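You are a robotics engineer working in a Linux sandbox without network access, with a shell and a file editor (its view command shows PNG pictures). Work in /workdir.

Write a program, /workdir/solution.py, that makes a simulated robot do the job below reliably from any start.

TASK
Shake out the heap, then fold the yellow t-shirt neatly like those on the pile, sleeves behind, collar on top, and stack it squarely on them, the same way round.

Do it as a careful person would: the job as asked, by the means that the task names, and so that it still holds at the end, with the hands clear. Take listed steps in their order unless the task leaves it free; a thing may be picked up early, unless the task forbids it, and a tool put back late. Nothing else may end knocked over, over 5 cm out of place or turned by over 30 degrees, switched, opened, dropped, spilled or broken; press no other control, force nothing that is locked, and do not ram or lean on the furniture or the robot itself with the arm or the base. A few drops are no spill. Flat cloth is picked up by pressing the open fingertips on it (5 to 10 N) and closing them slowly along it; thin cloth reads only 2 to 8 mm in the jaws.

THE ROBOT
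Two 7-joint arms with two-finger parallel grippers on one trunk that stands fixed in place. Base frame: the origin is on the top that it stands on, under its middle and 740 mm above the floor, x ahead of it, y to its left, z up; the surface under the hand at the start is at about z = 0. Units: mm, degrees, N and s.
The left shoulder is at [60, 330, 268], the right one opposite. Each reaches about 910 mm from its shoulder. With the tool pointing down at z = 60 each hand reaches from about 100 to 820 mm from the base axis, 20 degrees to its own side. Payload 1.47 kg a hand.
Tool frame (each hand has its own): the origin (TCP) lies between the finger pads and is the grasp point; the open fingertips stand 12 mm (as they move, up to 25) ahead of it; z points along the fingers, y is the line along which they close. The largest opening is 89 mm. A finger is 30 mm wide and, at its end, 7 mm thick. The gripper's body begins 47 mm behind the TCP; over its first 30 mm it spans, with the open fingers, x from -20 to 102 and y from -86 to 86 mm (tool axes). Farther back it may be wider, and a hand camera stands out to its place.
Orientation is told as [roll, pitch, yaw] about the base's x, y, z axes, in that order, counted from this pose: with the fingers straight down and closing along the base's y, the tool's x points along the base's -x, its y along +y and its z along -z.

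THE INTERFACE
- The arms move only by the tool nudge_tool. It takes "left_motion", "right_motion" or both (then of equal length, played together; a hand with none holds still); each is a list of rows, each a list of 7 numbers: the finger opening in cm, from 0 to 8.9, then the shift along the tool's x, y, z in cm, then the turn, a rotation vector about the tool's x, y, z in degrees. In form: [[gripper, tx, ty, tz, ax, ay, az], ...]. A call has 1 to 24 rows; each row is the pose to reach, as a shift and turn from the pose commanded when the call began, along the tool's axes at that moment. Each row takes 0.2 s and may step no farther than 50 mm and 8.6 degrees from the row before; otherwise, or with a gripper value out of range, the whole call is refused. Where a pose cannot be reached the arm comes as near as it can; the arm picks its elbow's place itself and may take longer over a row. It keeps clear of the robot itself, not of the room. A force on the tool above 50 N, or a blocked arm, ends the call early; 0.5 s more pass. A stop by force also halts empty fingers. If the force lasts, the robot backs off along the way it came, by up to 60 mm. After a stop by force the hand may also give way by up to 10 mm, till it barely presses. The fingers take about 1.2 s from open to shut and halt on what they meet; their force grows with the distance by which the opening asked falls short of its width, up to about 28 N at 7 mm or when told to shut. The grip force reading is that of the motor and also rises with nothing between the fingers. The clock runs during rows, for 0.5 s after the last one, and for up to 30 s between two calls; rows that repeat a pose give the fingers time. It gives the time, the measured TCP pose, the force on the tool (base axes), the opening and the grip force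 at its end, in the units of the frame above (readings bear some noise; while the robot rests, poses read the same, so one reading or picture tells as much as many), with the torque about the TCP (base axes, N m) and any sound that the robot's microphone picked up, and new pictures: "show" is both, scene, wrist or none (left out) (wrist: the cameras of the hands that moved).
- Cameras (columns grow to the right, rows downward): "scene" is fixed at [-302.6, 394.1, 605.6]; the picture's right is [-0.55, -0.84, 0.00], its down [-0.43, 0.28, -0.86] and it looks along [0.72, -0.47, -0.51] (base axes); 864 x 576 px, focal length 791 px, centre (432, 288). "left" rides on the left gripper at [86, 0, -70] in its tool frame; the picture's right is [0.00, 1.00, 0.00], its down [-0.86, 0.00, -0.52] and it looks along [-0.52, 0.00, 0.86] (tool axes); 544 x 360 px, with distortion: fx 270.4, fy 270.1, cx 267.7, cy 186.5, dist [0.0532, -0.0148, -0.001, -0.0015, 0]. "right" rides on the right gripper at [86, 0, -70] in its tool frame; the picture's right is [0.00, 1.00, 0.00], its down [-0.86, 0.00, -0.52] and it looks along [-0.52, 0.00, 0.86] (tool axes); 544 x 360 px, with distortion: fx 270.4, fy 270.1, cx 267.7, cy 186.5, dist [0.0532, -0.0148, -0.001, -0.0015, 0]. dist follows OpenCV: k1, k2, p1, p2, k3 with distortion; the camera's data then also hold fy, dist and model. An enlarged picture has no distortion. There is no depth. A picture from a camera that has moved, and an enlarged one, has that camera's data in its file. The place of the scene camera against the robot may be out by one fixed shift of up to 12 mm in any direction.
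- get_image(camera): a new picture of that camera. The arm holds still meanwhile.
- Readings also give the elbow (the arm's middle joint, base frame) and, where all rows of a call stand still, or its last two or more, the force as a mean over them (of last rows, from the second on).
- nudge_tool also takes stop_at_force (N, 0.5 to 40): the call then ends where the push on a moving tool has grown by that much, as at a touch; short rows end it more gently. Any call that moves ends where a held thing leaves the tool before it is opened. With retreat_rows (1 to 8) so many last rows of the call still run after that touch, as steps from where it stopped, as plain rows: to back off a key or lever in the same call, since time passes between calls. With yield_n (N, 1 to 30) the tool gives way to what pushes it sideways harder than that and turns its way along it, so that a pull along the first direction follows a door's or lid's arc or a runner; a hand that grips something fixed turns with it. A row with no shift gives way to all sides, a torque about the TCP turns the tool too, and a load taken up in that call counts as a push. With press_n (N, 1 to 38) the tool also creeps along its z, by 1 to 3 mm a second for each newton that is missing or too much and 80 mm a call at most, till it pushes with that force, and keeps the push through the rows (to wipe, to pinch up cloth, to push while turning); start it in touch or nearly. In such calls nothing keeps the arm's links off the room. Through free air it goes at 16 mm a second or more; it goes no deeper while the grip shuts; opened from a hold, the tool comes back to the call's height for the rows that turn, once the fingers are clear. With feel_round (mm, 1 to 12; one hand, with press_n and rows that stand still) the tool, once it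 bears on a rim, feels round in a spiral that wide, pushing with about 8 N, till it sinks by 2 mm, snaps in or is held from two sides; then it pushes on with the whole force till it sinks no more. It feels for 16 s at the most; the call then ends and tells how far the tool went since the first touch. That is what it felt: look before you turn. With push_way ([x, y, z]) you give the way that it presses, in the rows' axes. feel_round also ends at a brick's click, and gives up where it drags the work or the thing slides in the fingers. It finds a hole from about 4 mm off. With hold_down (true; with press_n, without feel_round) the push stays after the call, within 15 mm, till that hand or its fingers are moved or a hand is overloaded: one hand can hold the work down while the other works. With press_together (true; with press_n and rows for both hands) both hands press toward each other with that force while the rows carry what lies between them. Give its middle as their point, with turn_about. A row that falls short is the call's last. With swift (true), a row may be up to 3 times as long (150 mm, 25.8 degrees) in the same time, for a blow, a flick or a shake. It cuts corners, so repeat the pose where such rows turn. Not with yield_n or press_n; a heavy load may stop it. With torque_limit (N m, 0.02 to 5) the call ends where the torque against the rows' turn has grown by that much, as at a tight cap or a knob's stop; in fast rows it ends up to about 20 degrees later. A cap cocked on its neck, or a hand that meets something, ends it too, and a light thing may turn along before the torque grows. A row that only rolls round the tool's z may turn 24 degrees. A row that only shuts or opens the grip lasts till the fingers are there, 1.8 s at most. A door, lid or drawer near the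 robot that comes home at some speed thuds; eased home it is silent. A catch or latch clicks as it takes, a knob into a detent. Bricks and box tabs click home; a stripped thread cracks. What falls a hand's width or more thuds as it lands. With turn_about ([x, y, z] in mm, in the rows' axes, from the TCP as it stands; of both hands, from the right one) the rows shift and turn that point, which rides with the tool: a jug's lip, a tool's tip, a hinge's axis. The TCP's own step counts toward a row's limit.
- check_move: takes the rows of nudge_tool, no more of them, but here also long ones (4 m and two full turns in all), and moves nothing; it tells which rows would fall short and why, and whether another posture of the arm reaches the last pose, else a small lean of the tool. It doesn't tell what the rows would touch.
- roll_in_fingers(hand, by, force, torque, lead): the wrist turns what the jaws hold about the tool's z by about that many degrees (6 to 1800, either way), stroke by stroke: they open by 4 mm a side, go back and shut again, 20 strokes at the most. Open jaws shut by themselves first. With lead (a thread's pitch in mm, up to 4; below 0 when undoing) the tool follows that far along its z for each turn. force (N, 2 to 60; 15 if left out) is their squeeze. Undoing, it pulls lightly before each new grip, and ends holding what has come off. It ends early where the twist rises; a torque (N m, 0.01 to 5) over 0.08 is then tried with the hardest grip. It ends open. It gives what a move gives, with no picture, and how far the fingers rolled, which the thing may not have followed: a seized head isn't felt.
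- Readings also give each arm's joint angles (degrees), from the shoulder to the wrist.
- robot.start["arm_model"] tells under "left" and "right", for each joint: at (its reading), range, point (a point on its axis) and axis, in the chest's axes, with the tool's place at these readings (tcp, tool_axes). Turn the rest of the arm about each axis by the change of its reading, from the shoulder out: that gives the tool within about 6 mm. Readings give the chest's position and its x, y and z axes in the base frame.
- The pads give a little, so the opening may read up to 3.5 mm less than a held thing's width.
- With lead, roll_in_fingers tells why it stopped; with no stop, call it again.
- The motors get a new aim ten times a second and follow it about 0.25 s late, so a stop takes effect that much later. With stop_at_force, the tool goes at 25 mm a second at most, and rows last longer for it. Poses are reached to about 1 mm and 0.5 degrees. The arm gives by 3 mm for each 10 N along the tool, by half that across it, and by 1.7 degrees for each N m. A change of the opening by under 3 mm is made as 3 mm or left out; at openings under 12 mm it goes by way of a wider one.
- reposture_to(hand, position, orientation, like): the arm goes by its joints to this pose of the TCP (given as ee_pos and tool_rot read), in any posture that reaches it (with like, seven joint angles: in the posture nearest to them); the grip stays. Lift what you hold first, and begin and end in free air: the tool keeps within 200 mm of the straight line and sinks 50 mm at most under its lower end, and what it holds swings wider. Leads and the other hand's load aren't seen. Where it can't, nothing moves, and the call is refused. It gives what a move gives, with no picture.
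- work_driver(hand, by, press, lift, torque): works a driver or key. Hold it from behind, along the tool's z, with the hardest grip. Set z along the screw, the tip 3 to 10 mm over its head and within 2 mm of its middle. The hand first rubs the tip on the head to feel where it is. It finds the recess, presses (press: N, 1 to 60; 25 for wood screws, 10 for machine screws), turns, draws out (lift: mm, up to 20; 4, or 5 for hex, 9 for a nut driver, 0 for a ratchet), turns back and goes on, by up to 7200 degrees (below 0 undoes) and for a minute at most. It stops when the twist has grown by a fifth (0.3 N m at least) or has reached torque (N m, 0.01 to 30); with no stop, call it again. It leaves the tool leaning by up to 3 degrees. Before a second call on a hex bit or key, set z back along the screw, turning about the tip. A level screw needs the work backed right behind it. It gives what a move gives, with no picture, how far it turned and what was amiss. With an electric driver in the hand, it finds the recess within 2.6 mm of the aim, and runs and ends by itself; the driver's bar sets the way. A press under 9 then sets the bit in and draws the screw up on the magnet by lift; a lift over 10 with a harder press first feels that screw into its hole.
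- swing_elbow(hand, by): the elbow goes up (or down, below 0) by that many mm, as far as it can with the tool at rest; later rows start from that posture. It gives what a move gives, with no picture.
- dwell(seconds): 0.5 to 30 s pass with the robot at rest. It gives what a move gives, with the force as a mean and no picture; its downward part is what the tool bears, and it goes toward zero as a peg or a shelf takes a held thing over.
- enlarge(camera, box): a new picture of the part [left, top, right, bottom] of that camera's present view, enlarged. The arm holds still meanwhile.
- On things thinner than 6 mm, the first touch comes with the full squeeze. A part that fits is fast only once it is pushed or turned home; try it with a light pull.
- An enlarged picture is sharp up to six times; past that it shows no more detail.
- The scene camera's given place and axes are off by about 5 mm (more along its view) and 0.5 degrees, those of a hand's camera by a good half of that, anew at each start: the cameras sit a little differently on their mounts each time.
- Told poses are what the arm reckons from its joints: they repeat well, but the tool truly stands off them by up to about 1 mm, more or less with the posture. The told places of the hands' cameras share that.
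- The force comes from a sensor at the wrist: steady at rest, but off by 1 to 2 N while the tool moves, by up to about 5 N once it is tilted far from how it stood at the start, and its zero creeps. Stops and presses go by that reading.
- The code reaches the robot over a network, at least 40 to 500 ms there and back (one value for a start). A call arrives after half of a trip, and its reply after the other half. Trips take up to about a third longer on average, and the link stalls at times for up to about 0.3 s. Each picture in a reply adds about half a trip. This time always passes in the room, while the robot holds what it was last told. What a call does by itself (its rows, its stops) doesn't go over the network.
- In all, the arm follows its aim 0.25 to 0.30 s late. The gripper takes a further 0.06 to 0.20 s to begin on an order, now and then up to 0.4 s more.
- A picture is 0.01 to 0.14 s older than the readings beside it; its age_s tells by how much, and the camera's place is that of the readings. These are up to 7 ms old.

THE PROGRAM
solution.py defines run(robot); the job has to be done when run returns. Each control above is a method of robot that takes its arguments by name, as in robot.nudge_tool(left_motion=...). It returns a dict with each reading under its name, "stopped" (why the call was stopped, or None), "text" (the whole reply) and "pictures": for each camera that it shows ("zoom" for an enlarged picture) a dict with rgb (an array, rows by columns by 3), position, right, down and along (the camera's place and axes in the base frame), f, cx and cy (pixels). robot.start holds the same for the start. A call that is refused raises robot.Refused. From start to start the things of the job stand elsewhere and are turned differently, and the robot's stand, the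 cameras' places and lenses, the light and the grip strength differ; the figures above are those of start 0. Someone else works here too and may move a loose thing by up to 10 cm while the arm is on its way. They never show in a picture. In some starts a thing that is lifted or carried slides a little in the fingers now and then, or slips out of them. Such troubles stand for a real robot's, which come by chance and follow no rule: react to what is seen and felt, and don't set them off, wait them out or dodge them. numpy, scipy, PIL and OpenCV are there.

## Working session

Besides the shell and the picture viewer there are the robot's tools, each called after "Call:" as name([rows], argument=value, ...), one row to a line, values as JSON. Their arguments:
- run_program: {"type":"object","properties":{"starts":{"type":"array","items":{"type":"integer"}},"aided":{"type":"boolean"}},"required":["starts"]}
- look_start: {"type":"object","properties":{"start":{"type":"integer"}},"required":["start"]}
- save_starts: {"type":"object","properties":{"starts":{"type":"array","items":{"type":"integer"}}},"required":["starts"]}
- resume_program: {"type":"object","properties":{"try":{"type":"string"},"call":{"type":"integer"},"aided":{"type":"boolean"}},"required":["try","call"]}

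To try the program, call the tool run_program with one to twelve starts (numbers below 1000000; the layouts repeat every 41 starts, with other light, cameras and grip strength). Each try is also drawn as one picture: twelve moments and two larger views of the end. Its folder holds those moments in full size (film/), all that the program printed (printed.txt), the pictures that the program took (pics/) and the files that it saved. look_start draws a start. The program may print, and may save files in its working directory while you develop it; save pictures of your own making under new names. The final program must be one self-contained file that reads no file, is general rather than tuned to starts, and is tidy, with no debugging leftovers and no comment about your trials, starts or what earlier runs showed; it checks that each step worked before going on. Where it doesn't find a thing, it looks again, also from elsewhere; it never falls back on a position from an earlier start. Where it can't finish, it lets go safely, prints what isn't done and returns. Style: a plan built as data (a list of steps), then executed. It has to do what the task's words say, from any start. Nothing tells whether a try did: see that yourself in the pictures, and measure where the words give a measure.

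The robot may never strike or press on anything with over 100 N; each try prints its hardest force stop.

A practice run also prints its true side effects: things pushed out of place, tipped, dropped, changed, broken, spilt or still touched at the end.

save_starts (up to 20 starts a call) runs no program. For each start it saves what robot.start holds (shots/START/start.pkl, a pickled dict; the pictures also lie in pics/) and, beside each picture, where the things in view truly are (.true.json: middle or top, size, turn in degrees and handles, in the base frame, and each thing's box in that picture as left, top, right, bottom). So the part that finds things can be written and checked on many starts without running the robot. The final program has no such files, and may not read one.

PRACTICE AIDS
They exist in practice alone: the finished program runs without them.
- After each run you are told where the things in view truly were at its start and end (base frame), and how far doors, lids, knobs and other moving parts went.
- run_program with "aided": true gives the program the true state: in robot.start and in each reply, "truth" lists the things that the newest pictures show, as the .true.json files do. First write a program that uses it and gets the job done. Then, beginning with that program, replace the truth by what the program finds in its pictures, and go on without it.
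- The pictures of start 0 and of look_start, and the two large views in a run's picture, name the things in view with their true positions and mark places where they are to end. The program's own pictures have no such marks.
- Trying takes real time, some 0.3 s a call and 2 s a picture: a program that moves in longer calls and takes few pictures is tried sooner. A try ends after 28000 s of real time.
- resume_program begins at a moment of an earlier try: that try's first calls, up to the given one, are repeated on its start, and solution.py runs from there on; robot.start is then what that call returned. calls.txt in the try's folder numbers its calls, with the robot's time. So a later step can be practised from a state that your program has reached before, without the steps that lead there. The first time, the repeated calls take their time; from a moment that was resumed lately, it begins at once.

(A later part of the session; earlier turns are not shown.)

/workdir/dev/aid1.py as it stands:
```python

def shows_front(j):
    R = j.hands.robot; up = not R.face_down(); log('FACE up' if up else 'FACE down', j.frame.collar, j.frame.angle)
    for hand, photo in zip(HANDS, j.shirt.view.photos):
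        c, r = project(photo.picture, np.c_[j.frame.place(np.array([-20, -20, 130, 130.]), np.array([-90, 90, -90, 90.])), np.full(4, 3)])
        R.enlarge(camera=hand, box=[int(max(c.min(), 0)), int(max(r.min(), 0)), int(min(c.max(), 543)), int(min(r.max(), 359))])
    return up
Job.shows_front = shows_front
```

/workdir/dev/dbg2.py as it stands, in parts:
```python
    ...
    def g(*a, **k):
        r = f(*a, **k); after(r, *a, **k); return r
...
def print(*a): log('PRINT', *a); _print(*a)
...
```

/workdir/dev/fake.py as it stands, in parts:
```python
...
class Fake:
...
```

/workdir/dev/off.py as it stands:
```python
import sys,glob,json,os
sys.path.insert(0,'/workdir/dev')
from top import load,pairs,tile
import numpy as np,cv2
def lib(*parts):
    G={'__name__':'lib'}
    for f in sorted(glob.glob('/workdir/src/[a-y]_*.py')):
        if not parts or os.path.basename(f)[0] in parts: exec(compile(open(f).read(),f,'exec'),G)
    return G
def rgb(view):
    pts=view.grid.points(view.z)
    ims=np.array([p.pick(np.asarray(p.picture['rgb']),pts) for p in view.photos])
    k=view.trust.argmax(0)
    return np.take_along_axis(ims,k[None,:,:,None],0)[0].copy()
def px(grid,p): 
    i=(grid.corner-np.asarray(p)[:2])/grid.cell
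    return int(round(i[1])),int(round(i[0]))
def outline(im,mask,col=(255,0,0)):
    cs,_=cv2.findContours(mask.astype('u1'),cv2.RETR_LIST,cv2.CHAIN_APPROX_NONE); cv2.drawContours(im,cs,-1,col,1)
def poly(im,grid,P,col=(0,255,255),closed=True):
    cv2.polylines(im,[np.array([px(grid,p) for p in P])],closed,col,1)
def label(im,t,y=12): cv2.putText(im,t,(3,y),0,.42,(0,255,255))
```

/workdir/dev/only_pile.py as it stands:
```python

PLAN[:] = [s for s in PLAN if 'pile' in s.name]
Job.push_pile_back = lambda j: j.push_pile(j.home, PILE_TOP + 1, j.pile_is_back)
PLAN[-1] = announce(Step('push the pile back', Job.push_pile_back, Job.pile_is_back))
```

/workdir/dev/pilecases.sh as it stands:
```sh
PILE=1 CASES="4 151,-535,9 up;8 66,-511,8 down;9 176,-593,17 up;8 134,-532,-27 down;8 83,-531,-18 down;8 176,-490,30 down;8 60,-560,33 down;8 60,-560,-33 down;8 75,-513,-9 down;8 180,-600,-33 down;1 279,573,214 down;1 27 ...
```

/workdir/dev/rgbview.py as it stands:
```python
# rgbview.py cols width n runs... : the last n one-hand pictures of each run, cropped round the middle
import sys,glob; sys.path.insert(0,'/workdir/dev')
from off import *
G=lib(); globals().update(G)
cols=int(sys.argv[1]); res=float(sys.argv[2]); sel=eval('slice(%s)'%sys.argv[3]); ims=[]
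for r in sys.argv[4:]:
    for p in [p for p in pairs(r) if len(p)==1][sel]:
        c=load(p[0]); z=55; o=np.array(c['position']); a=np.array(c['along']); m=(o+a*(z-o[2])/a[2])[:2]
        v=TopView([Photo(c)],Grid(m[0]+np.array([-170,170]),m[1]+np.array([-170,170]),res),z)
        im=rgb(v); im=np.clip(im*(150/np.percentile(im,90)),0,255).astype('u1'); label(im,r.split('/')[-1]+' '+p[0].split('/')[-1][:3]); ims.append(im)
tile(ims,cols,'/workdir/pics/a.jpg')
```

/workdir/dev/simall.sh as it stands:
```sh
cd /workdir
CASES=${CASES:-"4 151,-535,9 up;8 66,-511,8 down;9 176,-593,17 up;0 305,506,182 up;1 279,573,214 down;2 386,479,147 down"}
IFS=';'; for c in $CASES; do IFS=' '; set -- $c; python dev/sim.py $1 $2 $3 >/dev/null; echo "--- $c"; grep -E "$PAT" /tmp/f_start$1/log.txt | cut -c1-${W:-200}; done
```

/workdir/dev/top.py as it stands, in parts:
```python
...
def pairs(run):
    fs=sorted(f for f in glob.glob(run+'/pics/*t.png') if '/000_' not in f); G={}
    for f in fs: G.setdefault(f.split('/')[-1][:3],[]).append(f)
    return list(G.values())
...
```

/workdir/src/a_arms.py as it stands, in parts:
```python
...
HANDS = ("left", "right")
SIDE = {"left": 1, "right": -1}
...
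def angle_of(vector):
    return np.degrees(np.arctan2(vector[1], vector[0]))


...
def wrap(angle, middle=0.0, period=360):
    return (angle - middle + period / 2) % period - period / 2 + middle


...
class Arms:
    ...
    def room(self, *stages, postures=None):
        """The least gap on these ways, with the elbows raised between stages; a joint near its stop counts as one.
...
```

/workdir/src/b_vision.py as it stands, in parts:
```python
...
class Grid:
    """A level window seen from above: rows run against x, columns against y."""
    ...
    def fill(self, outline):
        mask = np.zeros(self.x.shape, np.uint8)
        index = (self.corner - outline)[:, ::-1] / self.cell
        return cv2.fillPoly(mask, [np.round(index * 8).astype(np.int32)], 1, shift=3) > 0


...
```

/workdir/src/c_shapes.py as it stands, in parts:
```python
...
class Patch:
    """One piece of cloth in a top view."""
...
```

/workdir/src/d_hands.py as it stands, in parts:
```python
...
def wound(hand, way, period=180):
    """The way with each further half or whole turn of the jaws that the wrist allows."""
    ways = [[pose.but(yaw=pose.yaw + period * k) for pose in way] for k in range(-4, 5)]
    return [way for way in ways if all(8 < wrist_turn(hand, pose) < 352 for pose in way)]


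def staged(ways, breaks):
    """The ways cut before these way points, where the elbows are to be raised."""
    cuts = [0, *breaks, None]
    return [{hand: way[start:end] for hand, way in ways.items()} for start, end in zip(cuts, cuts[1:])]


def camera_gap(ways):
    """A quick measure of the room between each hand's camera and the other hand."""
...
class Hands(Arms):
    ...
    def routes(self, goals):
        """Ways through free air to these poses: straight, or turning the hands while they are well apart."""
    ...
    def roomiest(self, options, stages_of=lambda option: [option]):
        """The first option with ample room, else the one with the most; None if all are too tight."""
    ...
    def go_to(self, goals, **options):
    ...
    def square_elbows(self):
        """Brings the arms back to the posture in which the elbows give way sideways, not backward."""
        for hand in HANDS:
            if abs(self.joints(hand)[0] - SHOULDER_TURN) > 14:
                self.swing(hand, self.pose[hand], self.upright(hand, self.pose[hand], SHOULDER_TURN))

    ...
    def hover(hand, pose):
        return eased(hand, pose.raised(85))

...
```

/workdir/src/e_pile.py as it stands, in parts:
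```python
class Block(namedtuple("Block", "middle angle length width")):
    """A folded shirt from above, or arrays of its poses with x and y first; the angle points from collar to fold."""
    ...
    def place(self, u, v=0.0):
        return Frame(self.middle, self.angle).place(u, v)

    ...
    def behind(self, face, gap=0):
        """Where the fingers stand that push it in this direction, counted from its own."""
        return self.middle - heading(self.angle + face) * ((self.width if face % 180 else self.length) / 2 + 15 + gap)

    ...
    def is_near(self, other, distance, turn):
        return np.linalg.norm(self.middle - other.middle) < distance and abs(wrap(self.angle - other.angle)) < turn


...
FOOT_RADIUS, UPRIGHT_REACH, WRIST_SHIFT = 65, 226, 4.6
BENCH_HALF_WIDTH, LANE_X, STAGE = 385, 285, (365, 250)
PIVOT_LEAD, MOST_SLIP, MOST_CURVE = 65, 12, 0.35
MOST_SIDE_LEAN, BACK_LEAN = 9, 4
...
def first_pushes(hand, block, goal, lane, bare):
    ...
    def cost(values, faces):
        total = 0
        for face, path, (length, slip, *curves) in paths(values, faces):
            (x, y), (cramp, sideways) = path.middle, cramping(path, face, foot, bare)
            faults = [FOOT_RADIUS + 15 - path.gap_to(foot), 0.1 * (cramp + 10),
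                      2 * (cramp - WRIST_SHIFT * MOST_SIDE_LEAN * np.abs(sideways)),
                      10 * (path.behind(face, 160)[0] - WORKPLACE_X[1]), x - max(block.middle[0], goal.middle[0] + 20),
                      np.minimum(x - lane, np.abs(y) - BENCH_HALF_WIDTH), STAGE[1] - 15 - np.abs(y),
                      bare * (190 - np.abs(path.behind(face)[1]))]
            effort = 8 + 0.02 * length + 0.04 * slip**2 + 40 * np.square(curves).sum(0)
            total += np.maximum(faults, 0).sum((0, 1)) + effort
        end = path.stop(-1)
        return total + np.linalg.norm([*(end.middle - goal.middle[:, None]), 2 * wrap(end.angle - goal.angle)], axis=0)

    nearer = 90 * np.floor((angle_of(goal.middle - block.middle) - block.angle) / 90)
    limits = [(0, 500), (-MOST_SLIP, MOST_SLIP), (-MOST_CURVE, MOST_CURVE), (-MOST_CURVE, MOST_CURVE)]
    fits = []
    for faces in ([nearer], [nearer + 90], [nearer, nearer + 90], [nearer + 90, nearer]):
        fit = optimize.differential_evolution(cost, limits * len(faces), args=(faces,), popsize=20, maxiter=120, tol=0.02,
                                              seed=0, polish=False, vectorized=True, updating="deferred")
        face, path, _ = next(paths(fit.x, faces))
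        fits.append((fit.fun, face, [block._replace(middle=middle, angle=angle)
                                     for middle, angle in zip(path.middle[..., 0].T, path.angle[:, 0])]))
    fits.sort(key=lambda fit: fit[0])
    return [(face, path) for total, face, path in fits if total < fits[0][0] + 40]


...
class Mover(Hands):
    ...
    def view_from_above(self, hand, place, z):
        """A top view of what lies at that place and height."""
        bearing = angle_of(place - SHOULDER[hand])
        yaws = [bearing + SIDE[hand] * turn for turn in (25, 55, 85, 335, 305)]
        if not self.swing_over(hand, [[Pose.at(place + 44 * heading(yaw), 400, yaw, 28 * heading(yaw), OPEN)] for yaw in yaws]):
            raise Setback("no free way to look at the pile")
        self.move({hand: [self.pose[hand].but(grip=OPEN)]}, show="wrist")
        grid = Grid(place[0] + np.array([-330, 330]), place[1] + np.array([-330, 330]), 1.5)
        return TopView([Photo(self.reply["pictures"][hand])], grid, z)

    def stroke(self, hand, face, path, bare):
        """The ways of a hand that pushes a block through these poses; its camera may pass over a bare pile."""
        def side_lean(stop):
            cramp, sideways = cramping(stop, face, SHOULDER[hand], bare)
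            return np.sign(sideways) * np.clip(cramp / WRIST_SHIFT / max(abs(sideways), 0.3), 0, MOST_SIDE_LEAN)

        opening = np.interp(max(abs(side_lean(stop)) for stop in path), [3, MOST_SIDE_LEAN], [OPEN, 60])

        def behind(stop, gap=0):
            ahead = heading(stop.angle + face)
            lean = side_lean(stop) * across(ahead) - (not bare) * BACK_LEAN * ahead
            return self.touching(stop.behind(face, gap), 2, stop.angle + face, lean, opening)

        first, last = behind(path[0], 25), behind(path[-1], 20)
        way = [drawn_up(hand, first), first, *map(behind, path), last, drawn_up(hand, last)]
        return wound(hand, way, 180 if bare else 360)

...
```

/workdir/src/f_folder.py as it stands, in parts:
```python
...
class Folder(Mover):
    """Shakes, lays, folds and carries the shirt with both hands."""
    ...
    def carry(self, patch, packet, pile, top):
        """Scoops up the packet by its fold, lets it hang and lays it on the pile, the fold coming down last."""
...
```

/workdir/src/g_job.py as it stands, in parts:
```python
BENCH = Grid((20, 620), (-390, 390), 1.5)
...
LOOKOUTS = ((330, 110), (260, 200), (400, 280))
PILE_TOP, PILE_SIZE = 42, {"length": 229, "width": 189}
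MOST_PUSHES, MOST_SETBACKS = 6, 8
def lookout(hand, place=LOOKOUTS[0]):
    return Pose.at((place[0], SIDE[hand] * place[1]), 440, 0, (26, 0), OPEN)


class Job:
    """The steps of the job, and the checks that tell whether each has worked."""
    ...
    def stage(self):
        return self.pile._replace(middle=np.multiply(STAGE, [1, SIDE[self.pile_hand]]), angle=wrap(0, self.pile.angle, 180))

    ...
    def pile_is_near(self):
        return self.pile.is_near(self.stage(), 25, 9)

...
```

```bash
cd /workdir; for n in 4 8 9 16 18 26 11 17 5 7 12 24; do echo "--- $n"; grep -E "PUSH|PILE|piles|STOP|SHORT|PRINT|=====" runs/033_start$n/log.txt | sed 's/, 31.0\]/]/; s/, 10.0\]/]/; s/\.0//g' | awk '/piles/{p=$0;next} /^PILE/{print substr($0,1,42), p; next} {print}' | cut -c1-150 | tail -n +4 | head -16; done
```

```text
--- 4
PILE [152.7, -537.5] 8.1 214.1 172.9 expec     piles [([151, -535], 9), ([140, -546], 6)]
PUSH 0 [152.7, -537.5] 8.1 -> [283.9, -525.4] 9.2 r 228.5
PILE [286.9, -519.2] 11.4 217.7 172.9 expe     piles [([282, -517], 12), ([273, -529], 9)]
PUSH 90 [286.9, -519.2] 11.4 -> [365.3, -249.9] 0 r 252.6
PILE [351.2, -256.3] -0.6 211.1 169.8 expe     piles [([349, -257], -1), ([341, -256], -4)]
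===== push the pile back
PILE [350.8, -256.3] -0.7 211 168.9 expect     piles [([349, -257], -1), ([341, -256], -4)]
PUSH -90 [350.8, -256.3] -0.7 -> [243.7, -526.2] 3.5 r 197.1
PILE [303.1, -515.7] 25.1 219.2 170.6 expe     piles [([301, -515], 24), ([288, -514, -13], 23)]
PUSH -180 [303.1, -515.7] 25.1 -> [152.7, -537.8] 8.2 r 290.9
PILE [159, -535.9] 9 212.7 170.9 expected      piles [([157, -534], 8)]
--- 8
PILE [66.3, -514.7] 8 219.8 175.5 expected     piles [([66, -511], 8), ([55, -521], 6)]
PUSH 0 [66.3, -514.7] 8 -> [384.8, -336.1] 18.6 r 200.4
PILE [385.5, -323.8] 21.4 218.2 176.9 expe     piles [([382, -321], 21), ([374, -329], 19)]
PUSH 90 [385.5, -323.8] 21.4 -> [364.3, -249.5] 0.3 r 306.2
PILE [374.3, -253.4] -0.7 216.9 173.7 expe     piles [([372, -252], -1), ([362, -254], -3)]
===== push the pile back
PILE [374.7, -253.6] -0.8 215.7 173.6 expe     piles [([372, -252], -1), ([362, -254], -3)]
PUSH -90 [374.7, -253.6] -0.8 -> [177.6, -559.6] -19.8 r 199.9
PILE [198.2, -559] -15 219.4 171.5 expecte     piles [([197, -557], -18)]
PUSH 180 [198.2, -559] -15 -> [66.3, -514.8] 8 r 214.3
PILE [77.3, -534.1] 7.7 217.1 173.3 expect     piles [([76, -531], 7)]
--- 9
PILE [112.9, -574.7] -13 215.9 173.6 expec     piles [([113, -574], -13), ([103, -573], -16)]
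PUSH -360 [112.9, -574.7] -13 -> [231.6, -594.8] -6.4 r 227.6
PILE [233.8, -586.8] -3.6 215.5 174.1 expe     piles [([232, -585], -4), ([224, -585], -6)]
PUSH -270 [233.8, -586.8] -3.6 -> [365, -250] 0 r 258.9
PILE [350.4, -256.5] -0.5 212.7 170.4 expe     piles [([349, -256], -2)]
===== push the pile back
PILE [350.7, -257] -0.7 212.5 169.7 expect     piles [([349, -256], -2)]
PUSH -450 [350.7, -257] -0.7 -> [202.5, -596] -14.8 r 233.1
PILE [225.7, -594.2] -12.3 215.2 171.9 exp     piles [([225, -593], -14)]
PUSH -180 [225.7, -594.2] -12.3 -> [112.9, -574.8] -13 r 327.3
PILE [121.8, -578.5] -11.5 213.1 171.8 exp     piles [([120, -578], -13)]
--- 16
PILE [83.4, -530.6] -17.7 216.3 175.3 expe     piles [([83, -531], -18), ([73, -532], -20)]
PUSH -360 [83.4, -530.6] -17.7 -> [269.5, -574.4] 7.4 r 189.7
PILE [265.9, -544.6] 9.6 220.2 176.2 expec     piles [([264, -544], 10), ([254, -556], 7)]
PUSH -270 [265.9, -544.6] 9.6 -> [365.1, -250] -0 r 248.3
PILE [351.9, -256.7] -0.8 215.7 172.1 expe     piles [([353, -255], -2), ([344, -254], -4)]
===== push the pile back
PILE [352.4, -256.2] -1.3 215.1 171.7 expe     piles [([353, -255], -2), ([344, -254], -4)]
PUSH -450 [352.4, -256.2] -1.3 -> [201.7, -558.1] -16.3 r 211.8
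PILE [224.3, -556.4] -14 218.9 173.4 expec     piles [([224, -557], -15), ([216, -551], -15)]
PUSH -180 [224.3, -556.4] -14 -> [83.5, -530.6] -17.7 r 281.2
PILE [92.6, -532.1] -16.6 216.1 173.1 expe     piles [([92, -533], -17), ([88, -529], -18)]
--- 18
PILE [78.9, -516.8] -8.5 212.3 172.7 expec     piles [([75, -513], -9), ([66, -510], -11)]
PUSH -360 [78.9, -516.8] -8.5 -> [281.8, -527.3] 8.1 r 200.2
PILE [283.7, -505.4] 9.2 217.7 173.6 expec     piles [([278, -503], 10), ([267, -515], 7)]
PUSH -270 [283.7, -505.4] 9.2 -> [365, -249.9] 0.1 r 249
PILE [345.9, -253.8] -0.7 212.7 169.6 expe     piles [([342, -255], -1), ([332, -254], -4)]
===== push the pile back
PILE [345, -253.3] -0.6 212.7 169.4 expect     piles [([342, -255], -1), ([332, -254], -4)]
PUSH -450 [345, -253.3] -0.6 -> [193.9, -558.8] -21.6 r 215.6
PILE [215.5, -558.6] -19.5 214 170.9 expec     piles [([213, -557], -21), ([206, -554], -20)]
PUSH -180 [215.5, -558.6] -19.5 -> [79, -516.8] -8.5 r 253
PILE [89.7, -523.9] -7.3 212.6 170.8 expec     piles [([87, -522], -9), ([82, -513], -10)]
--- 26
PILE [158.1, -592.9] 17.1 221.1 177.6 expe     piles [([159, -593], 17), ([149, -604], 15)]
PUSH 0 [158.1, -592.9] 17.1 -> [259.5, -558.3] 3.7 r 246.9
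PILE [258.3, -563.1] 8.8 221.5 177.4 expec     piles [([258, -563], 9), ([248, -573], 6)]
PUSH 90 [258.3, -563.1] 8.8 -> [364.9, -250.3] -0.1 r 243
PILE [350.7, -258.6] -0.3 217.4 173.7 expe     piles [([351, -257], -1), ([342, -255], -4)]
===== push the pile back
PILE [350.3, -258.4] -0.5 217.2 173.3 expe     piles [([351, -257], -1), ([342, -255], -4)]
PUSH -90 [350.3, -258.4] -0.5 -> [346.6, -355.5] 27 r 247.6
PILE [361.9, -343] 31.1 218.6 174.7 expect     piles [([363, -342], 30), ([356, -340], 27)]
PUSH -180 [361.9, -343] 31.1 -> [157.5, -592.8] 17.3 r 269.8
PILE [161.7, -578.5] 22.3 217.9 175.4 expe     piles [([162, -579], 21)]
--- 11
PILE [133.9, -533] -27.1 219.1 175.9 expec     piles [([134, -532], -27), ([125, -536], -30)]
PUSH -270 [133.9, -533] -27.1 -> [365.1, -250.2] 0.1 r 218.1
PILE [339.3, -257.4] -1.4 225.1 172.6 expe     piles [([343, -258], -3), ([323, -254], -4)]
PUSH -270 [339.3, -257.4] -1.4 -> [341.1, -246.1] -0.7 r 279
PILE [338.9, -250.4] -1.8 226.6 172.5 expe     piles [([344, -251], -3), ([324, -246], -4)]
PUSH -270 [338.9, -250.4] -1.8 -> [339, -248.9] -1.8 r 277
PILE [339.5, -250.6] -1.9 226.5 172.5 expe     piles [([344, -251], -3), ([324, -246], -4)]
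PUSH -270 [339.5, -250.6] -1.9 -> [339.6, -249] -1.9 r 277.4
PILE [339.6, -250.3] -1.9 225.3 172.5 expe     piles [([344, -251], -3), ([324, -246], -4)]
PUSH -270 [339.6, -250.3] -1.9 -> [339.7, -248.8] -1.8 r 277.6
PILE [339.7, -250.4] -2 225.3 172.3 expect     piles [([344, -251], -3), ([324, -246], -4)]
PUSH -270 [339.7, -250.4] -2 -> [339.8, -248.8] -2 r 277.4
PILE [339.8, -250.3] -1.9 225.3 172.4 expe     piles [([344, -251], -3), ([324, -246], -4)]
PRINT check failed: push the pile near
===== push the pile back
PILE [339.8, -250.2] -1.9 225 172.4 expect     piles [([344, -251], -3), ([324, -246], -4)]
--- 17
PILE [173.2, -503.5] 4.1 214.7 172.9 expec     piles [([176, -502], 4), ([163, -509], 1)]
PUSH 0 [173.2, -503.5] 4.1 -> [284.4, -512.2] 11.7 r 183.5
PILE [281.2, -487] 15.4 221.9 171.6 expect     piles [([280, -487], 14), ([271, -500], 12)]
PUSH 90 [281.2, -487] 15.4 -> [343.7, -236.5] -2.7 r 233.2
PILE [329, -242.1] -4 211.6 169.3 expected     piles [([329, -240], -5), ([321, -236], -6)]
PUSH 0 [329, -242.1] -4 -> [391.2, -237.3] -11.9 r 170.1
PILE [391.1, -243] -9.4 215 169.7 expected     piles [([391, -240], -10), ([384, -235], -12)]
PUSH -90 [391.1, -243] -9.4 -> [367.5, -381.9] -45.9 r 386.8
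PILE [363.7, -374.4] -43.1 212.7 170 expec     piles [([364, -370], -44), ([363, -366], -44)]
PUSH 180 [363.7, -374.4] -43.1 -> [320, -323] -25.3 r 380.1
PILE [318.8, -335] -24.3 211.5 170.1 expec     piles [([320, -333], -25), ([319, -334], -27)]
PUSH 90 [318.8, -335] -24.3 -> [365, -249.9] 0.1 r 238.1
PILE [345.9, -256.2] 0.7 212.3 169.4 expec     piles [([346, -254], 0), ([342, -253], -3)]
===== push the pile back
PILE [345.6, -256.6] 0.7 211 169.2 expecte     piles [([346, -254], 0), ([342, -253], -3)]
PUSH -90 [345.6, -256.6] 0.7 -> [334.6, -361.6] 25.6 r 237
--- 5
PILE [353.8, 573.9] -146.4 216.7 174.9 exp     piles [([358, 573], -146), ([363, 578], -149)]
PUSH -360 [353.8, 573.9] -146.4 -> [247, 501.5] -148.3 r 381.7
PILE [246.1, 498.1] -145.1 216.3 174.4 exp     piles [([250, 496], -145), ([254, 501], -148)]
PUSH -270 [246.1, 498.1] -145.1 -> [365.1, 249.9] 179.9 r 278.5
PILE [355.5, 258.5] -179.4 215.2 171.5 exp     piles [([357, 256], -180), ([365, 255], 177)]
===== push the pile back
PILE [355, 258.4] -179.4 215 171 expected      piles [([357, 256], -180), ([365, 255], 177)]
PUSH -90 [355, 258.4] -179.4 -> [353.8, 573.8] -146.4 r 319.2
PILE [335.1, 556.1] -143.5 214.2 171.9 exp     piles [([338, 555], -144)]
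PUSH -90 [335.1, 556.1] -143.5 -> [333.4, 558.4] -143.5 r 366.4
PILE [331.3, 557.5] -142.3 213.5 171.8 exp     piles [([335, 558], -143)]
PUSH -270 [331.3, 557.5] -142.3 -> [331.6, 557.2] -142.3 r 374.7
PILE [331.1, 557.8] -142.2 213 171.6 expec     piles [([335, 558], -143)]
PUSH -270 [331.1, 557.8] -142.2 -> [332, 556.7] -142.2 r 374.3
PILE [331.4, 557.8] -142.4 214 172 expecte     piles [([335, 558], -143)]
PUSH -270 [331.4, 557.8] -142.4 -> [332.9, 555.9] -142.5 r 374.7
--- 7
PILE [275.6, 474.6] 161.9 218 174.5 expect     piles [([279, 479], 162), ([289, 481], 159)]
PUSH -270 [275.6, 474.6] 161.9 -> [318.7, 235.9] -177.7 r 221.4
PILE [242.6, 178.6] -104.5 415.3 177.5 exp     piles [([317, 240], -177), ([326, 243], 179)]
PUSH -180 [242.6, 178.6] -104.5 -> [399.1, 374.1] -138.5 r 186.2
#21 [149s t=39.6] nudge  STOP stopped in row 5 (left hand): the held thing left the tool; the commanded pose is now the measured one | l [285, 276, 13
PILE [365.9, 308] -157.5 394.7 166.8 expec     piles [([458, 337], 122), ([451, 331], 122)]
PUSH -270 [365.9, 308] -157.5 -> [384.8, 247.8] -172 r 275.5
PILE [392.6, 279.1] -163 441.8 131.3 expec     piles [([511, 278], 127), ([505, 272], 126)]
PUSH -270 [392.6, 279.1] -163 -> [392.6, 278.9] -163 r 305.4
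PILE [394.5, 279.3] -162.7 445.3 129.1 exp     piles [([511, 278], 127), ([505, 272], 126)]
PUSH -270 [394.5, 279.3] -162.7 -> [394.5, 279.3] -162.7 r 306.8
PILE [395.9, 280.6] -162.9 446.8 129.9 exp     piles [([511, 278], 127), ([505, 272], 126)]
PUSH -270 [395.9, 280.6] -162.9 -> [395.9, 280.5] -162.9 r 308.7
PILE [394.9, 279.9] -163.8 444.9 126.9 exp     piles [([511, 278], 127), ([505, 272], 126)]
PRINT check failed: push the pile near
===== push the pile back
--- 12
PILE [386.7, 491.3] 147.4 216.2 174 expect     piles [([386, 494], 147), ([394, 496], 145)]
PUSH -270 [386.7, 491.3] 147.4 -> [365.1, 250] -180 r 299.9
PILE [366.8, 254.6] -179.4 216.9 171.1 exp     piles [([369, 257], -180), ([379, 256], 177)]
===== push the pile back
PILE [366.3, 255] -179.5 215.2 170.6 expec     piles [([369, 257], -180), ([379, 256], 177)]
PUSH -90 [366.3, 255] -179.5 -> [386.7, 491.3] 147.4 r 264.9
PILE [399.3, 472.6] 150.3 213.6 171.4 expe     piles [([400, 475], 149), ([406, 474], 149)]
--- 24
PILE [299.7, 547.3] -165.9 217.3 175.1 exp     piles [([302, 549], -166), ([312, 561], -169)]
PUSH -360 [299.7, 547.3] -165.9 -> [259.8, 539.3] -164.1 r 406.3
PILE [257.4, 533.4] -161.8 218.5 175.1 exp     piles [([259, 535], -162), ([267, 545], -165)]
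PUSH -270 [257.4, 533.4] -161.8 -> [365, 250.1] -179.9 r 277
PILE [356.2, 254.5] -179 217 173 expected      piles [([359, 255], -180), ([367, 254], 177)]
===== push the pile back
PILE [355.7, 254.8] -179 215.7 172.7 expec     piles [([359, 255], -180), ([367, 254], 177)]
PUSH -90 [355.7, 254.8] -179 -> [294.2, 547.5] -166.6 r 262.8
PILE [310.6, 541.9] -164.2 216.4 172.9 exp     piles [([313, 545], -165), ([322, 550], -166)]
```

```bash
cd /workdir; ls runs/033_start4/film runs/033_start4/pics | tr '\n' ' '; grep -A9 "PUSH -90" runs/033_start4/log.txt | cut -c1-220;  python dev/rgbview.py 6 1.2 " 0,None" runs/033_start{4,17}
```

```text
runs/033_start4/film: 00_0s.png 01_6s.png 02_21s.png 03_26s.png 04_34s.png 05_48s.png 06_55s.png 07_70s.png 08_75s.png 09_81s.png 10_92s.png 11_93s.png  runs/033_start4/pics: 000_left.json 000_left.png 000_right.json 000_right.png 000_scene.json 000_scene.png 002_left.json 002_left.png 002_right.json 002_right.png 010_right.json 010_right.png 012_right.json 012_right.png 021_right.json 021_right.png 030_right.json 030_right.png 032_right.json 032_right.png 042_right.json 042_right.png 051_right.json 051_right.png PUSH -90.0 [350.8, -256.3] -0.7 -> [243.7, -526.2] 3.5 r 197.1
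#25 [65s t=62.8] repos {'like': [38, -13, 0, 144, -4, 52, -49]}  | r [352, -120, 154] [0, -4, -90] F[-0.1, -0.4, 0.0] w89.0 e45 j36,-14,1,144,-4,52,-50
#26 [71s t=67.0] nudge   | r [339, -285, 24] [0, -4, -105] F[0.4, 0.2, -0.1] w60.2 e81 j20,-6,-11,165,-13,23,-54
#27 [76s t=70.1] nudge   | r [239, -396, 29] [-9, -4, -86] F[0.2, 0.0, 0.2] w60.2 e-26 j4,-26,-27,177,-32,38,-86
#28 [79s t=71.2] swing {'by': 200}  | r [239, -396, 29] [-9, -4, -86] F[0.0, -0.2, 0.2] w60.2 e-26 j4,-26,-27,177,-32,38,-86
#29 [81s t=73.1] nudge   | r [240, -394, 160] [-25, 3, -87] F[0.6, 0.5, -0.3] w60.2 e-51 j12,-33,-24,154,-14,82,-95
#30 [83s t=75.5] repos {'like': [-57, -8, 0, 97, 8, 118, -163]}  | r [258, -568, 400] [0, 28, -72] F[0.6, 0.1, -0.9] w60.2 e64 j-53,-8,-4,97,8,118,-162
#31 [85s t=76.9] nudge {'show': 'wrist'}  | r [257, -568, 400] [0, 28, -72] F[0.7, 0.3, -0.6] w89.0 e63 j-53,-8,-4,97,8,118,-162
BLOCK [303.1, -515.7] 25.1 219.2 170.6
COLLAR [3.5, 1.6]
```

View /workdir/runs/033_start4/film.png

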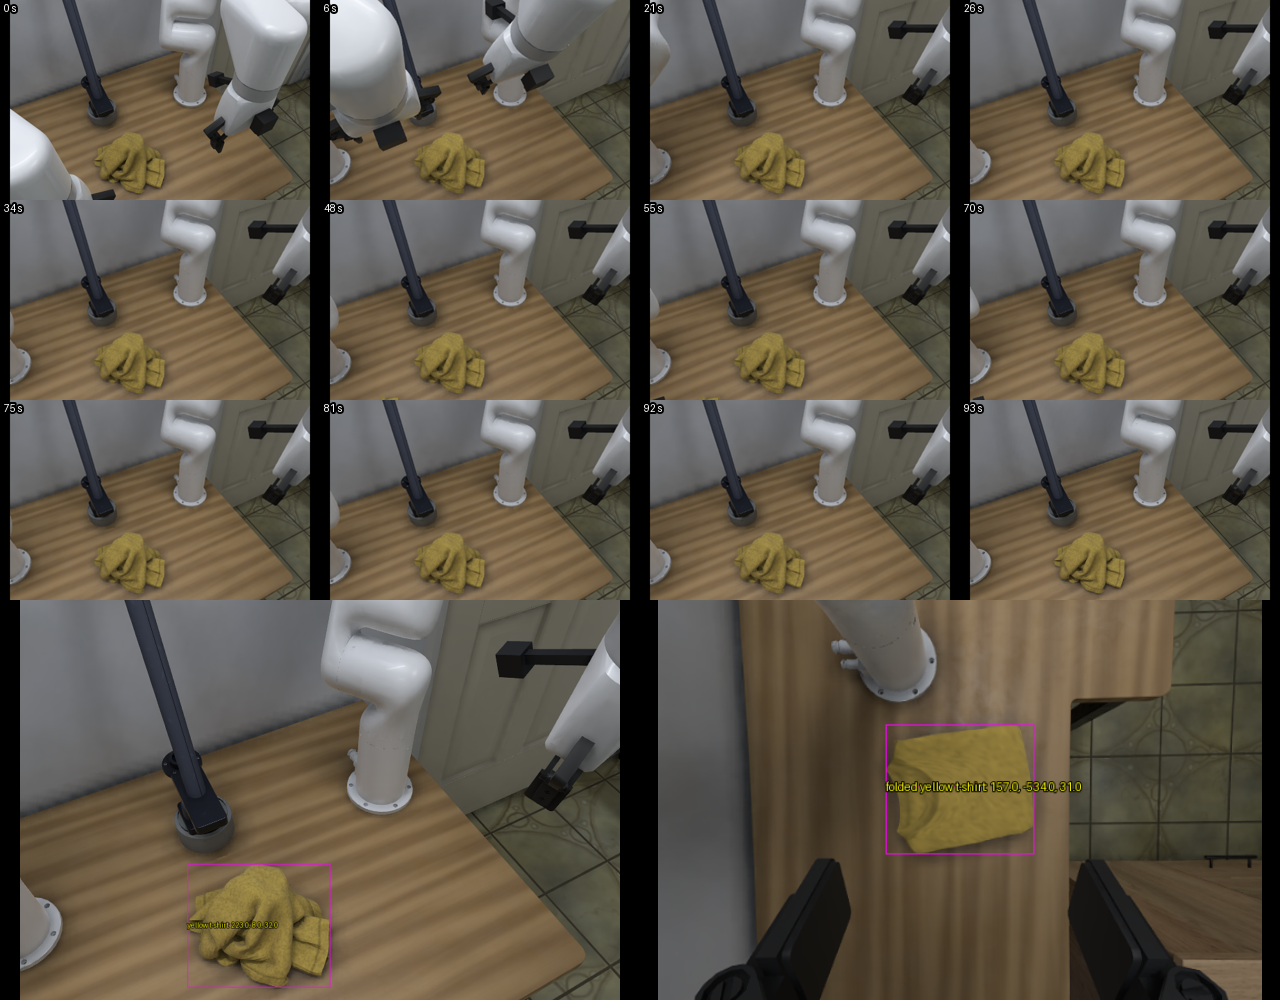

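```bash
cd /workdir; grep -m4 -A1 "piles" runs/033_start4/log.txt | tail -1 | cut -c1-10; grep "piles" runs/033_start4/log.txt | sed -n 6p; cat > dev/stagemap.py <<'E'
# room of the carry for staging places
import sys,os,glob; sys.path.insert(0,'/workdir/dev')
from fake import *
G={'__name__':'sol'}; Fake.G=G
for f in sorted(glob.glob('/workdir/src/[a-y]_*.py')): exec(compile(open(f).read(),f,'exec'),G)
globals().update({k:v for k,v in G.items() if not k.startswith('__')})
class Done(Exception): pass
def approach(s,plans,breaks=()):
    best=-99
    for plan in plans:
        for l in wound('left',plan['left']):
            for r in wound('right',plan['right']):
                ways={'left':l,'right':r}
                if camera_gap(ways)<=0: continue
                route=s.roomiest(s.routes({h:s.hover(h,w[0]) for h,w in ways.items()}))
                if not route: continue
                first,*rest=staged(ways,breaks)
                best=max(best,s.room({h:route[h]+w for h,w in first.items()},*rest))
    raise Done(best)
Folder.approach=approach
for st,sgn,a0 in ((4,-1,0),(0,1,180)):
    j=Job(Fake(st,[pairs('/workdir/runs/011_start4')[1]])); H=j.hands
    H.go_to({h:lookout(h) for h in HANDS}); H.square_elbows()
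    packet=Block(np.array([210.,0]),0,221,184); g=BENCH
    patch=Patch(NS(grid=g),g.fill(packet.place(np.array([-1,1,1,-1])*110,np.array([-1,-1,1,1])*92)))
    for da in (-12,0,12):
        print('start',st,'angle',da,'x=',list(range(290,431,20)))
        for y in (230,255,280,305):
            row=[]
            for x in range(290,431,20):
                try: H.carry(patch,packet,Block(np.array([x,sgn*y],float),a0+da,229,189),42)
                except Done as e: row.append(round(e.args[0]))
            print('   ',y,row,flush=True)
E
time python dev/stagemap.py
```

```text
    truth 
    piles [([301.0, -515.0, 31.0], 24.0), ([288.0, -514.0, -13.0], 23.0)]
start 4 angle -12 x= [290, 310, 330, 350, 370, 390, 410, 430]
    230 [10, 28, 32, 32, 32, 32, 32, 28]
    255 [4, 21, 32, 32, 32, 32, 32, 31]
    280 [-1, 16, 32, 32, 32, 32, 32, 32]
    305 [-1, 15, 32, 32, 32, 32, 32, 32]
start 4 angle 0 x= [290, 310, 330, 350, 370, 390, 410, 430]
    230 [11, 28, 32, 32, 32, 32, 32, 32]
    255 [9, 23, 27, 31, 32, 32, 32, 32]
    280 [12, 18, 22, 27, 31, 32, 32, 32]
    305 [10, 14, 19, 23, 27, 31, 32, 32]
start 4 angle 12 x= [290, 310, 330, 350, 370, 390, 410, 430]
    230 [6, 6, 6, 6, 6, 6, 13, 17]
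    255 [6, 6, 6, 6, 6, 6, 6, 14]
    280 [6, 6, 6, 6, 6, 6, 6, 11]
    305 [-12, 0, 6, 6, 6, 6, 6, 6]
start 0 angle -12 x= [290, 310, 330, 350, 370, 390, 410, 430]
    230 [6, 6, 6, 12, 16, 16, -4, -24]
    255 [6, 6, 6, 6, 12, 16, -4, -24]
    280 [6, 6, 6, 6, 8, 12, -4, -24]
    305 [1, 6, 6, 6, 6, 8, -4, -24]
start 0 angle 0 x= [290, 310, 330, 350, 370, 390, 410, 430]
    230 [29, 32, 32, 32, 32, 29, 9, -11]
    255 [26, 30, 32, 32, 32, 29, 9, -11]
    280 [21, 25, 29, 32, 32, 28, 9, -11]
    305 [16, 20, 24, 27, 31, 28, 8, -11]
start 0 angle 12 x= [290, 310, 330, 350, 370, 390, 410, 430]
    230 [32, 32, 32, 32, 32, 32, 29, 9]
    255 [28, 32, 32, 32, 32, 32, 29, 9]
    280 [24, 32, 32, 32, 32, 32, 29, 9]
    305 [25, 32, 32, 32, 32, 32, 29, 9]
real	1m17.811s
user	1m17.286s
sys	0m0.059s
```

```bash
cd /workdir; python - <<'E'
p='src/e_pile.py'; s=open(p).read()
s=s.replace("BENCH_HALF_WIDTH, LANE_X, STAGE = 385, 285, (365, 250)","BENCH_HALF_WIDTH, LANE_X, STAGE = 375, 275, (345, 250)")
s=s.replace("PIVOT_LEAD, MOST_SLIP, MOST_CURVE = 65, 12, 0.35","PIVOT_LEAD, MOST_SLIP, MOST_CURVE = 35, 7, 0.3")
s=s.replace("0.1 * (cramp + 10),","0.15 * (cramp + 10),")
s=s.replace("x - max(block.middle[0], goal.middle[0] + 20),","x - max(block.middle[0], goal.middle[0] + 30),")
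s=s.replace("effort = 8 + 0.02 * length + 0.04 * slip**2 + 40 * np.square(curves).sum(0)","effort = 8 + length * (0.02 + 0.0005 * slip**2 + 0.4 * np.square(curves).sum(0))")
s=s.replace('''        return total + np.linalg.norm([*(end.middle - goal.middle[:, None]), 2 * wrap(end.angle - goal.angle)], axis=0)
''','''        miss = np.linalg.norm([*(end.middle - goal.middle[:, None]), 2.5 * wrap(end.angle - goal.angle)], axis=0)
        return total + miss + 2 * np.maximum(miss - 12, 0)
''')
s=s.replace('''    nearer = 90 * np.floor((angle_of(goal.middle - block.middle) - block.angle) / 90)
    limits = [(0, 500),''','''    limits = [(15, 500),''')
s=s.replace("    for faces in ([nearer], [nearer + 90], [nearer, nearer + 90], [nearer + 90, nearer]):\n","    for faces in ([face, *then] for face in (0, 90, 180, 270) for then in ([], [face + 90], [face - 90])):\n")
s=s.replace("behind(path[0], 25)","behind(path[0], 35)")
s=s.replace("10 * (path.behind(face, 160)[0]","10 * (path.behind(face, 165)[0]")
s=s.replace('''        grid = Grid(place[0] + np.array([-330, 330]), place[1] + np.array([-330, 330]), 1.5)
''','''        grid = Grid(place[0] + np.array([-330, 330]), np.sort(SIDE[hand] * np.array([120, abs(place[1]) + 330])), 1.5)
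''').replace('"""A top view of what lies at that place and height."""','"""A top view of what lies at that place and height, without the bench\'s middle."""')
open(p,'w').write(s)
p='src/g_job.py'; s=open(p).read()
s=s.replace('{"length": 229, "width": 189}','{"length": 217, "width": 176}')
s=s.replace("angle=wrap(0, self.pile.angle, 180))","angle=wrap(3 * SIDE[self.pile_hand], self.pile.angle, 180))").replace("is_near(self.stage(), 25, 9)","is_near(self.stage(), 28, 7)")
open(p,'w').write(s)
E
time N=120 bash dev/pilecases.sh | cut -c1-110 | grep -v "room"
```

```text
--- 4 151,-535,9 up
PUSH 0 [150.7, -534.9] 8.8 -> [270.3, -520.4] 10.9 r 226.0
PUSH 90 [270.3, -520.5] 11.2 -> [339.0, -241.7] -5.2 r 237.7
PUSH 270 [339.0, -241.5] -5.1 -> [241.5, -533.4] -7.2 r 219.2
PUSH 180 [241.5, -533.2] -7.2 -> [150.7, -534.7] 8.8 r 282.5
--- 8 66,-511,8 down
PUSH 0 [66.0, -510.8] 7.8 -> [372.3, -335.1] 23.6 r 192.9
PUSH 90 [372.3, -335.3] 23.4 -> [345.0, -250.1] -3.0 r 280.5
PUSH 270 [345.0, -250.5] -3.0 -> [198.9, -539.5] -23.0 r 212.6
PUSH 180 [198.9, -539.2] -22.9 -> [66.0, -510.6] 7.8 r 208.2
--- 9 176,-593,17 up
PUSH 0 [175.7, -593.2] 17.0 -> [236.0, -569.7] 2.0 r 249.5
PUSH 90 [236.0, -569.2] 2.0 -> [344.9, -249.8] -3.0 r 241.5
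PUSH 270 [344.8, -249.7] -2.9 -> [226.0, -591.8] 3.9 r 218.7
PUSH 180 [226.1, -592.1] 3.8 -> [175.6, -593.3] 17.0 r 326.0
--- 8 134,-532,-27 down
PUSH 90 [134.0, -532.6] -26.8 -> [345.5, -250.8] -2.9 r 197.9
PUSH 270 [345.5, -251.2] -2.9 -> [176.5, -562.6] -34.4 r 228.8
PUSH 180 [176.5, -562.5] -34.6 -> [134.3, -533.7] -26.8 r 318.3
--- 8 83,-531,-18 down
PUSH 0 [83.2, -531.0] -17.9 -> [241.4, -568.0] 3.2 r 188.3
PUSH 90 [241.4, -568.5] 3.0 -> [343.7, -249.6] -3.3 r 239.4
PUSH 270 [343.7, -249.7] -3.5 -> [190.4, -570.3] -26.4 r 230.0
PUSH 180 [190.2, -570.3] -26.3 -> [83.1, -531.0] -18.0 r 277.4
--- 8 176,-490,30 down
PUSH 0 [176.0, -490.1] 29.9 -> [367.8, -334.5] 23.4 r 197.9
PUSH 90 [367.8, -334.5] 23.3 -> [344.9, -249.8] -2.9 r 280.6
PUSH 270 [344.9, -249.7] -2.9 -> [345.0, -340.3] 23.4 r 258.2
PUSH 180 [345.0, -340.5] 23.3 -> [175.7, -489.6] 29.9 r 243.4
--- 8 60,-560,33 down
PUSH 0 [60.0, -560.3] 33.0 -> [372.3, -335.1] 24.0 r 186.7
PUSH 90 [372.3, -335.3] 24.1 -> [345.0, -249.5] -2.9 r 280.7
PUSH 270 [345.0, -249.7] -2.9 -> [208.1, -562.7] -12.4 r 215.5
PUSH 180 [207.3, -562.5] -12.6 -> [59.9, -560.9] 31.9 r 195.9
--- 8 60,-560,-33 down
PUSH 0 [60.0, -560.2] -32.9 -> [161.2, -624.0] -15.7 r 193.2
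PUSH 90 [161.2, -624.0] -15.6 -> [344.8, -250.3] -3.3 r 236.5
PUSH 270 [344.8, -250.5] -3.0 -> [130.0, -611.4] -37.6 r 236.1
PUSH 180 [130.0, -611.3] -37.6 -> [60.0, -560.2] -32.9 r 314.9
--- 8 75,-513,-9 down
PUSH 0 [74.6, -513.6] -8.8 -> [258.0, -534.1] 8.9 r 196.6
PUSH 90 [258.0, -534.0] 9.1 -> [337.6, -249.5] -4.7 r 236.2
PUSH 270 [337.6, -249.4] -4.5 -> [208.2, -551.6] -22.4 r 226.1
PUSH 180 [208.2, -551.9] -22.6 -> [74.6, -513.6] -8.8 r 244.2
--- 8 180,-600,-33 down
PUSH 180 [180.0, -599.7] -32.9 -> [136.5, -576.4] -34.1 r 362.7
PUSH 90 [136.5, -576.6] -34.1 -> [344.3, -250.0] -3.1 r 233.9
PUSH 180 [344.3, -250.5] -3.0 -> [295.9, -247.7] -6.4 r 365.1
PUSH 270 [295.9, -248.2] -6.4 -> [180.2, -599.8] -32.9 r 231.7
--- 1 279,573,214 down
PUSH 0 [278.6, 573.0] -145.9 -> [210.6, 528.8] -147.2 r 367.9
PUSH 90 [210.8, 528.2] -147.2 -> [345.1, 249.9] -177.0 r 252.9
PUSH 0 [345.1, 249.9] -177.0 -> [268.7, 247.1] 175.7 r 344.4
PUSH 270 [268.7, 247.1] 175.7 -> [275.3, 572.2] -146.5 r 231.4
--- 1 279,480,214 down
PUSH 0 [278.6, 480.1] -145.9 -> [241.4, 456.1] -146.5 r 344.4
PUSH 90 [241.4, 456.1] -146.6 -> [345.0, 249.9] -177.0 r 236.7
PUSH 270 [345.5, 249.8] -177.0 -> [268.6, 474.1] -146.5 r 271.7
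--- 1 279,480,147 down
PUSH 180 [279.2, 479.5] 146.9 -> [304.6, 461.6] 156.2 r 224.2
PUSH 0 [304.6, 461.6] 156.3 -> [224.1, 503.5] -177.3 r 338.8
PUSH 90 [224.1, 503.5] -177.4 -> [338.4, 246.7] -175.6 r 213.4
PUSH 270 [338.4, 246.7] -175.7 -> [297.1, 473.5] 160.6 r 208.2
--- 1 390,573,214 down
PUSH 0 [390.0, 572.9] -145.9 -> [287.6, 512.3] -159.1 r 410.9
PUSH 90 [287.6, 512.3] -159.1 -> [345.1, 249.9] -177.0 r 280.1
PUSH 270 [345.6, 249.9] -177.0 -> [323.8, 559.6] -164.7 r 291.2
PUSH 180 [323.6, 559.6] -164.6 -> [389.9, 572.9] -145.9 r 244.2
PUSH 180 [323.6, 559.6] -164.6 -> [385.1, 585.7] -149.7 r 244.2
--- 1 390,573,147 down
PUSH 90 [390.5, 572.9] 147.0 -> [344.9, 250.2] -176.9 r 280.3
PUSH 270 [344.9, 250.2] -177.0 -> [390.5, 573.0] 147.0 r 261.4
real	1m6.533s
user	1m7.419s
sys	0m1.216s
```

```bash
cd /workdir; echo "STAGE = (345, 272)" >> dev/only_pile.py; cat src/[a-y]_*.py dev/dbg.py dev/dbg2.py dev/aid1.py dev/only_pile.py > solution.py; python -c "import ast;ast.parse(open('solution.py').read())"
```

```text
(no output)
```

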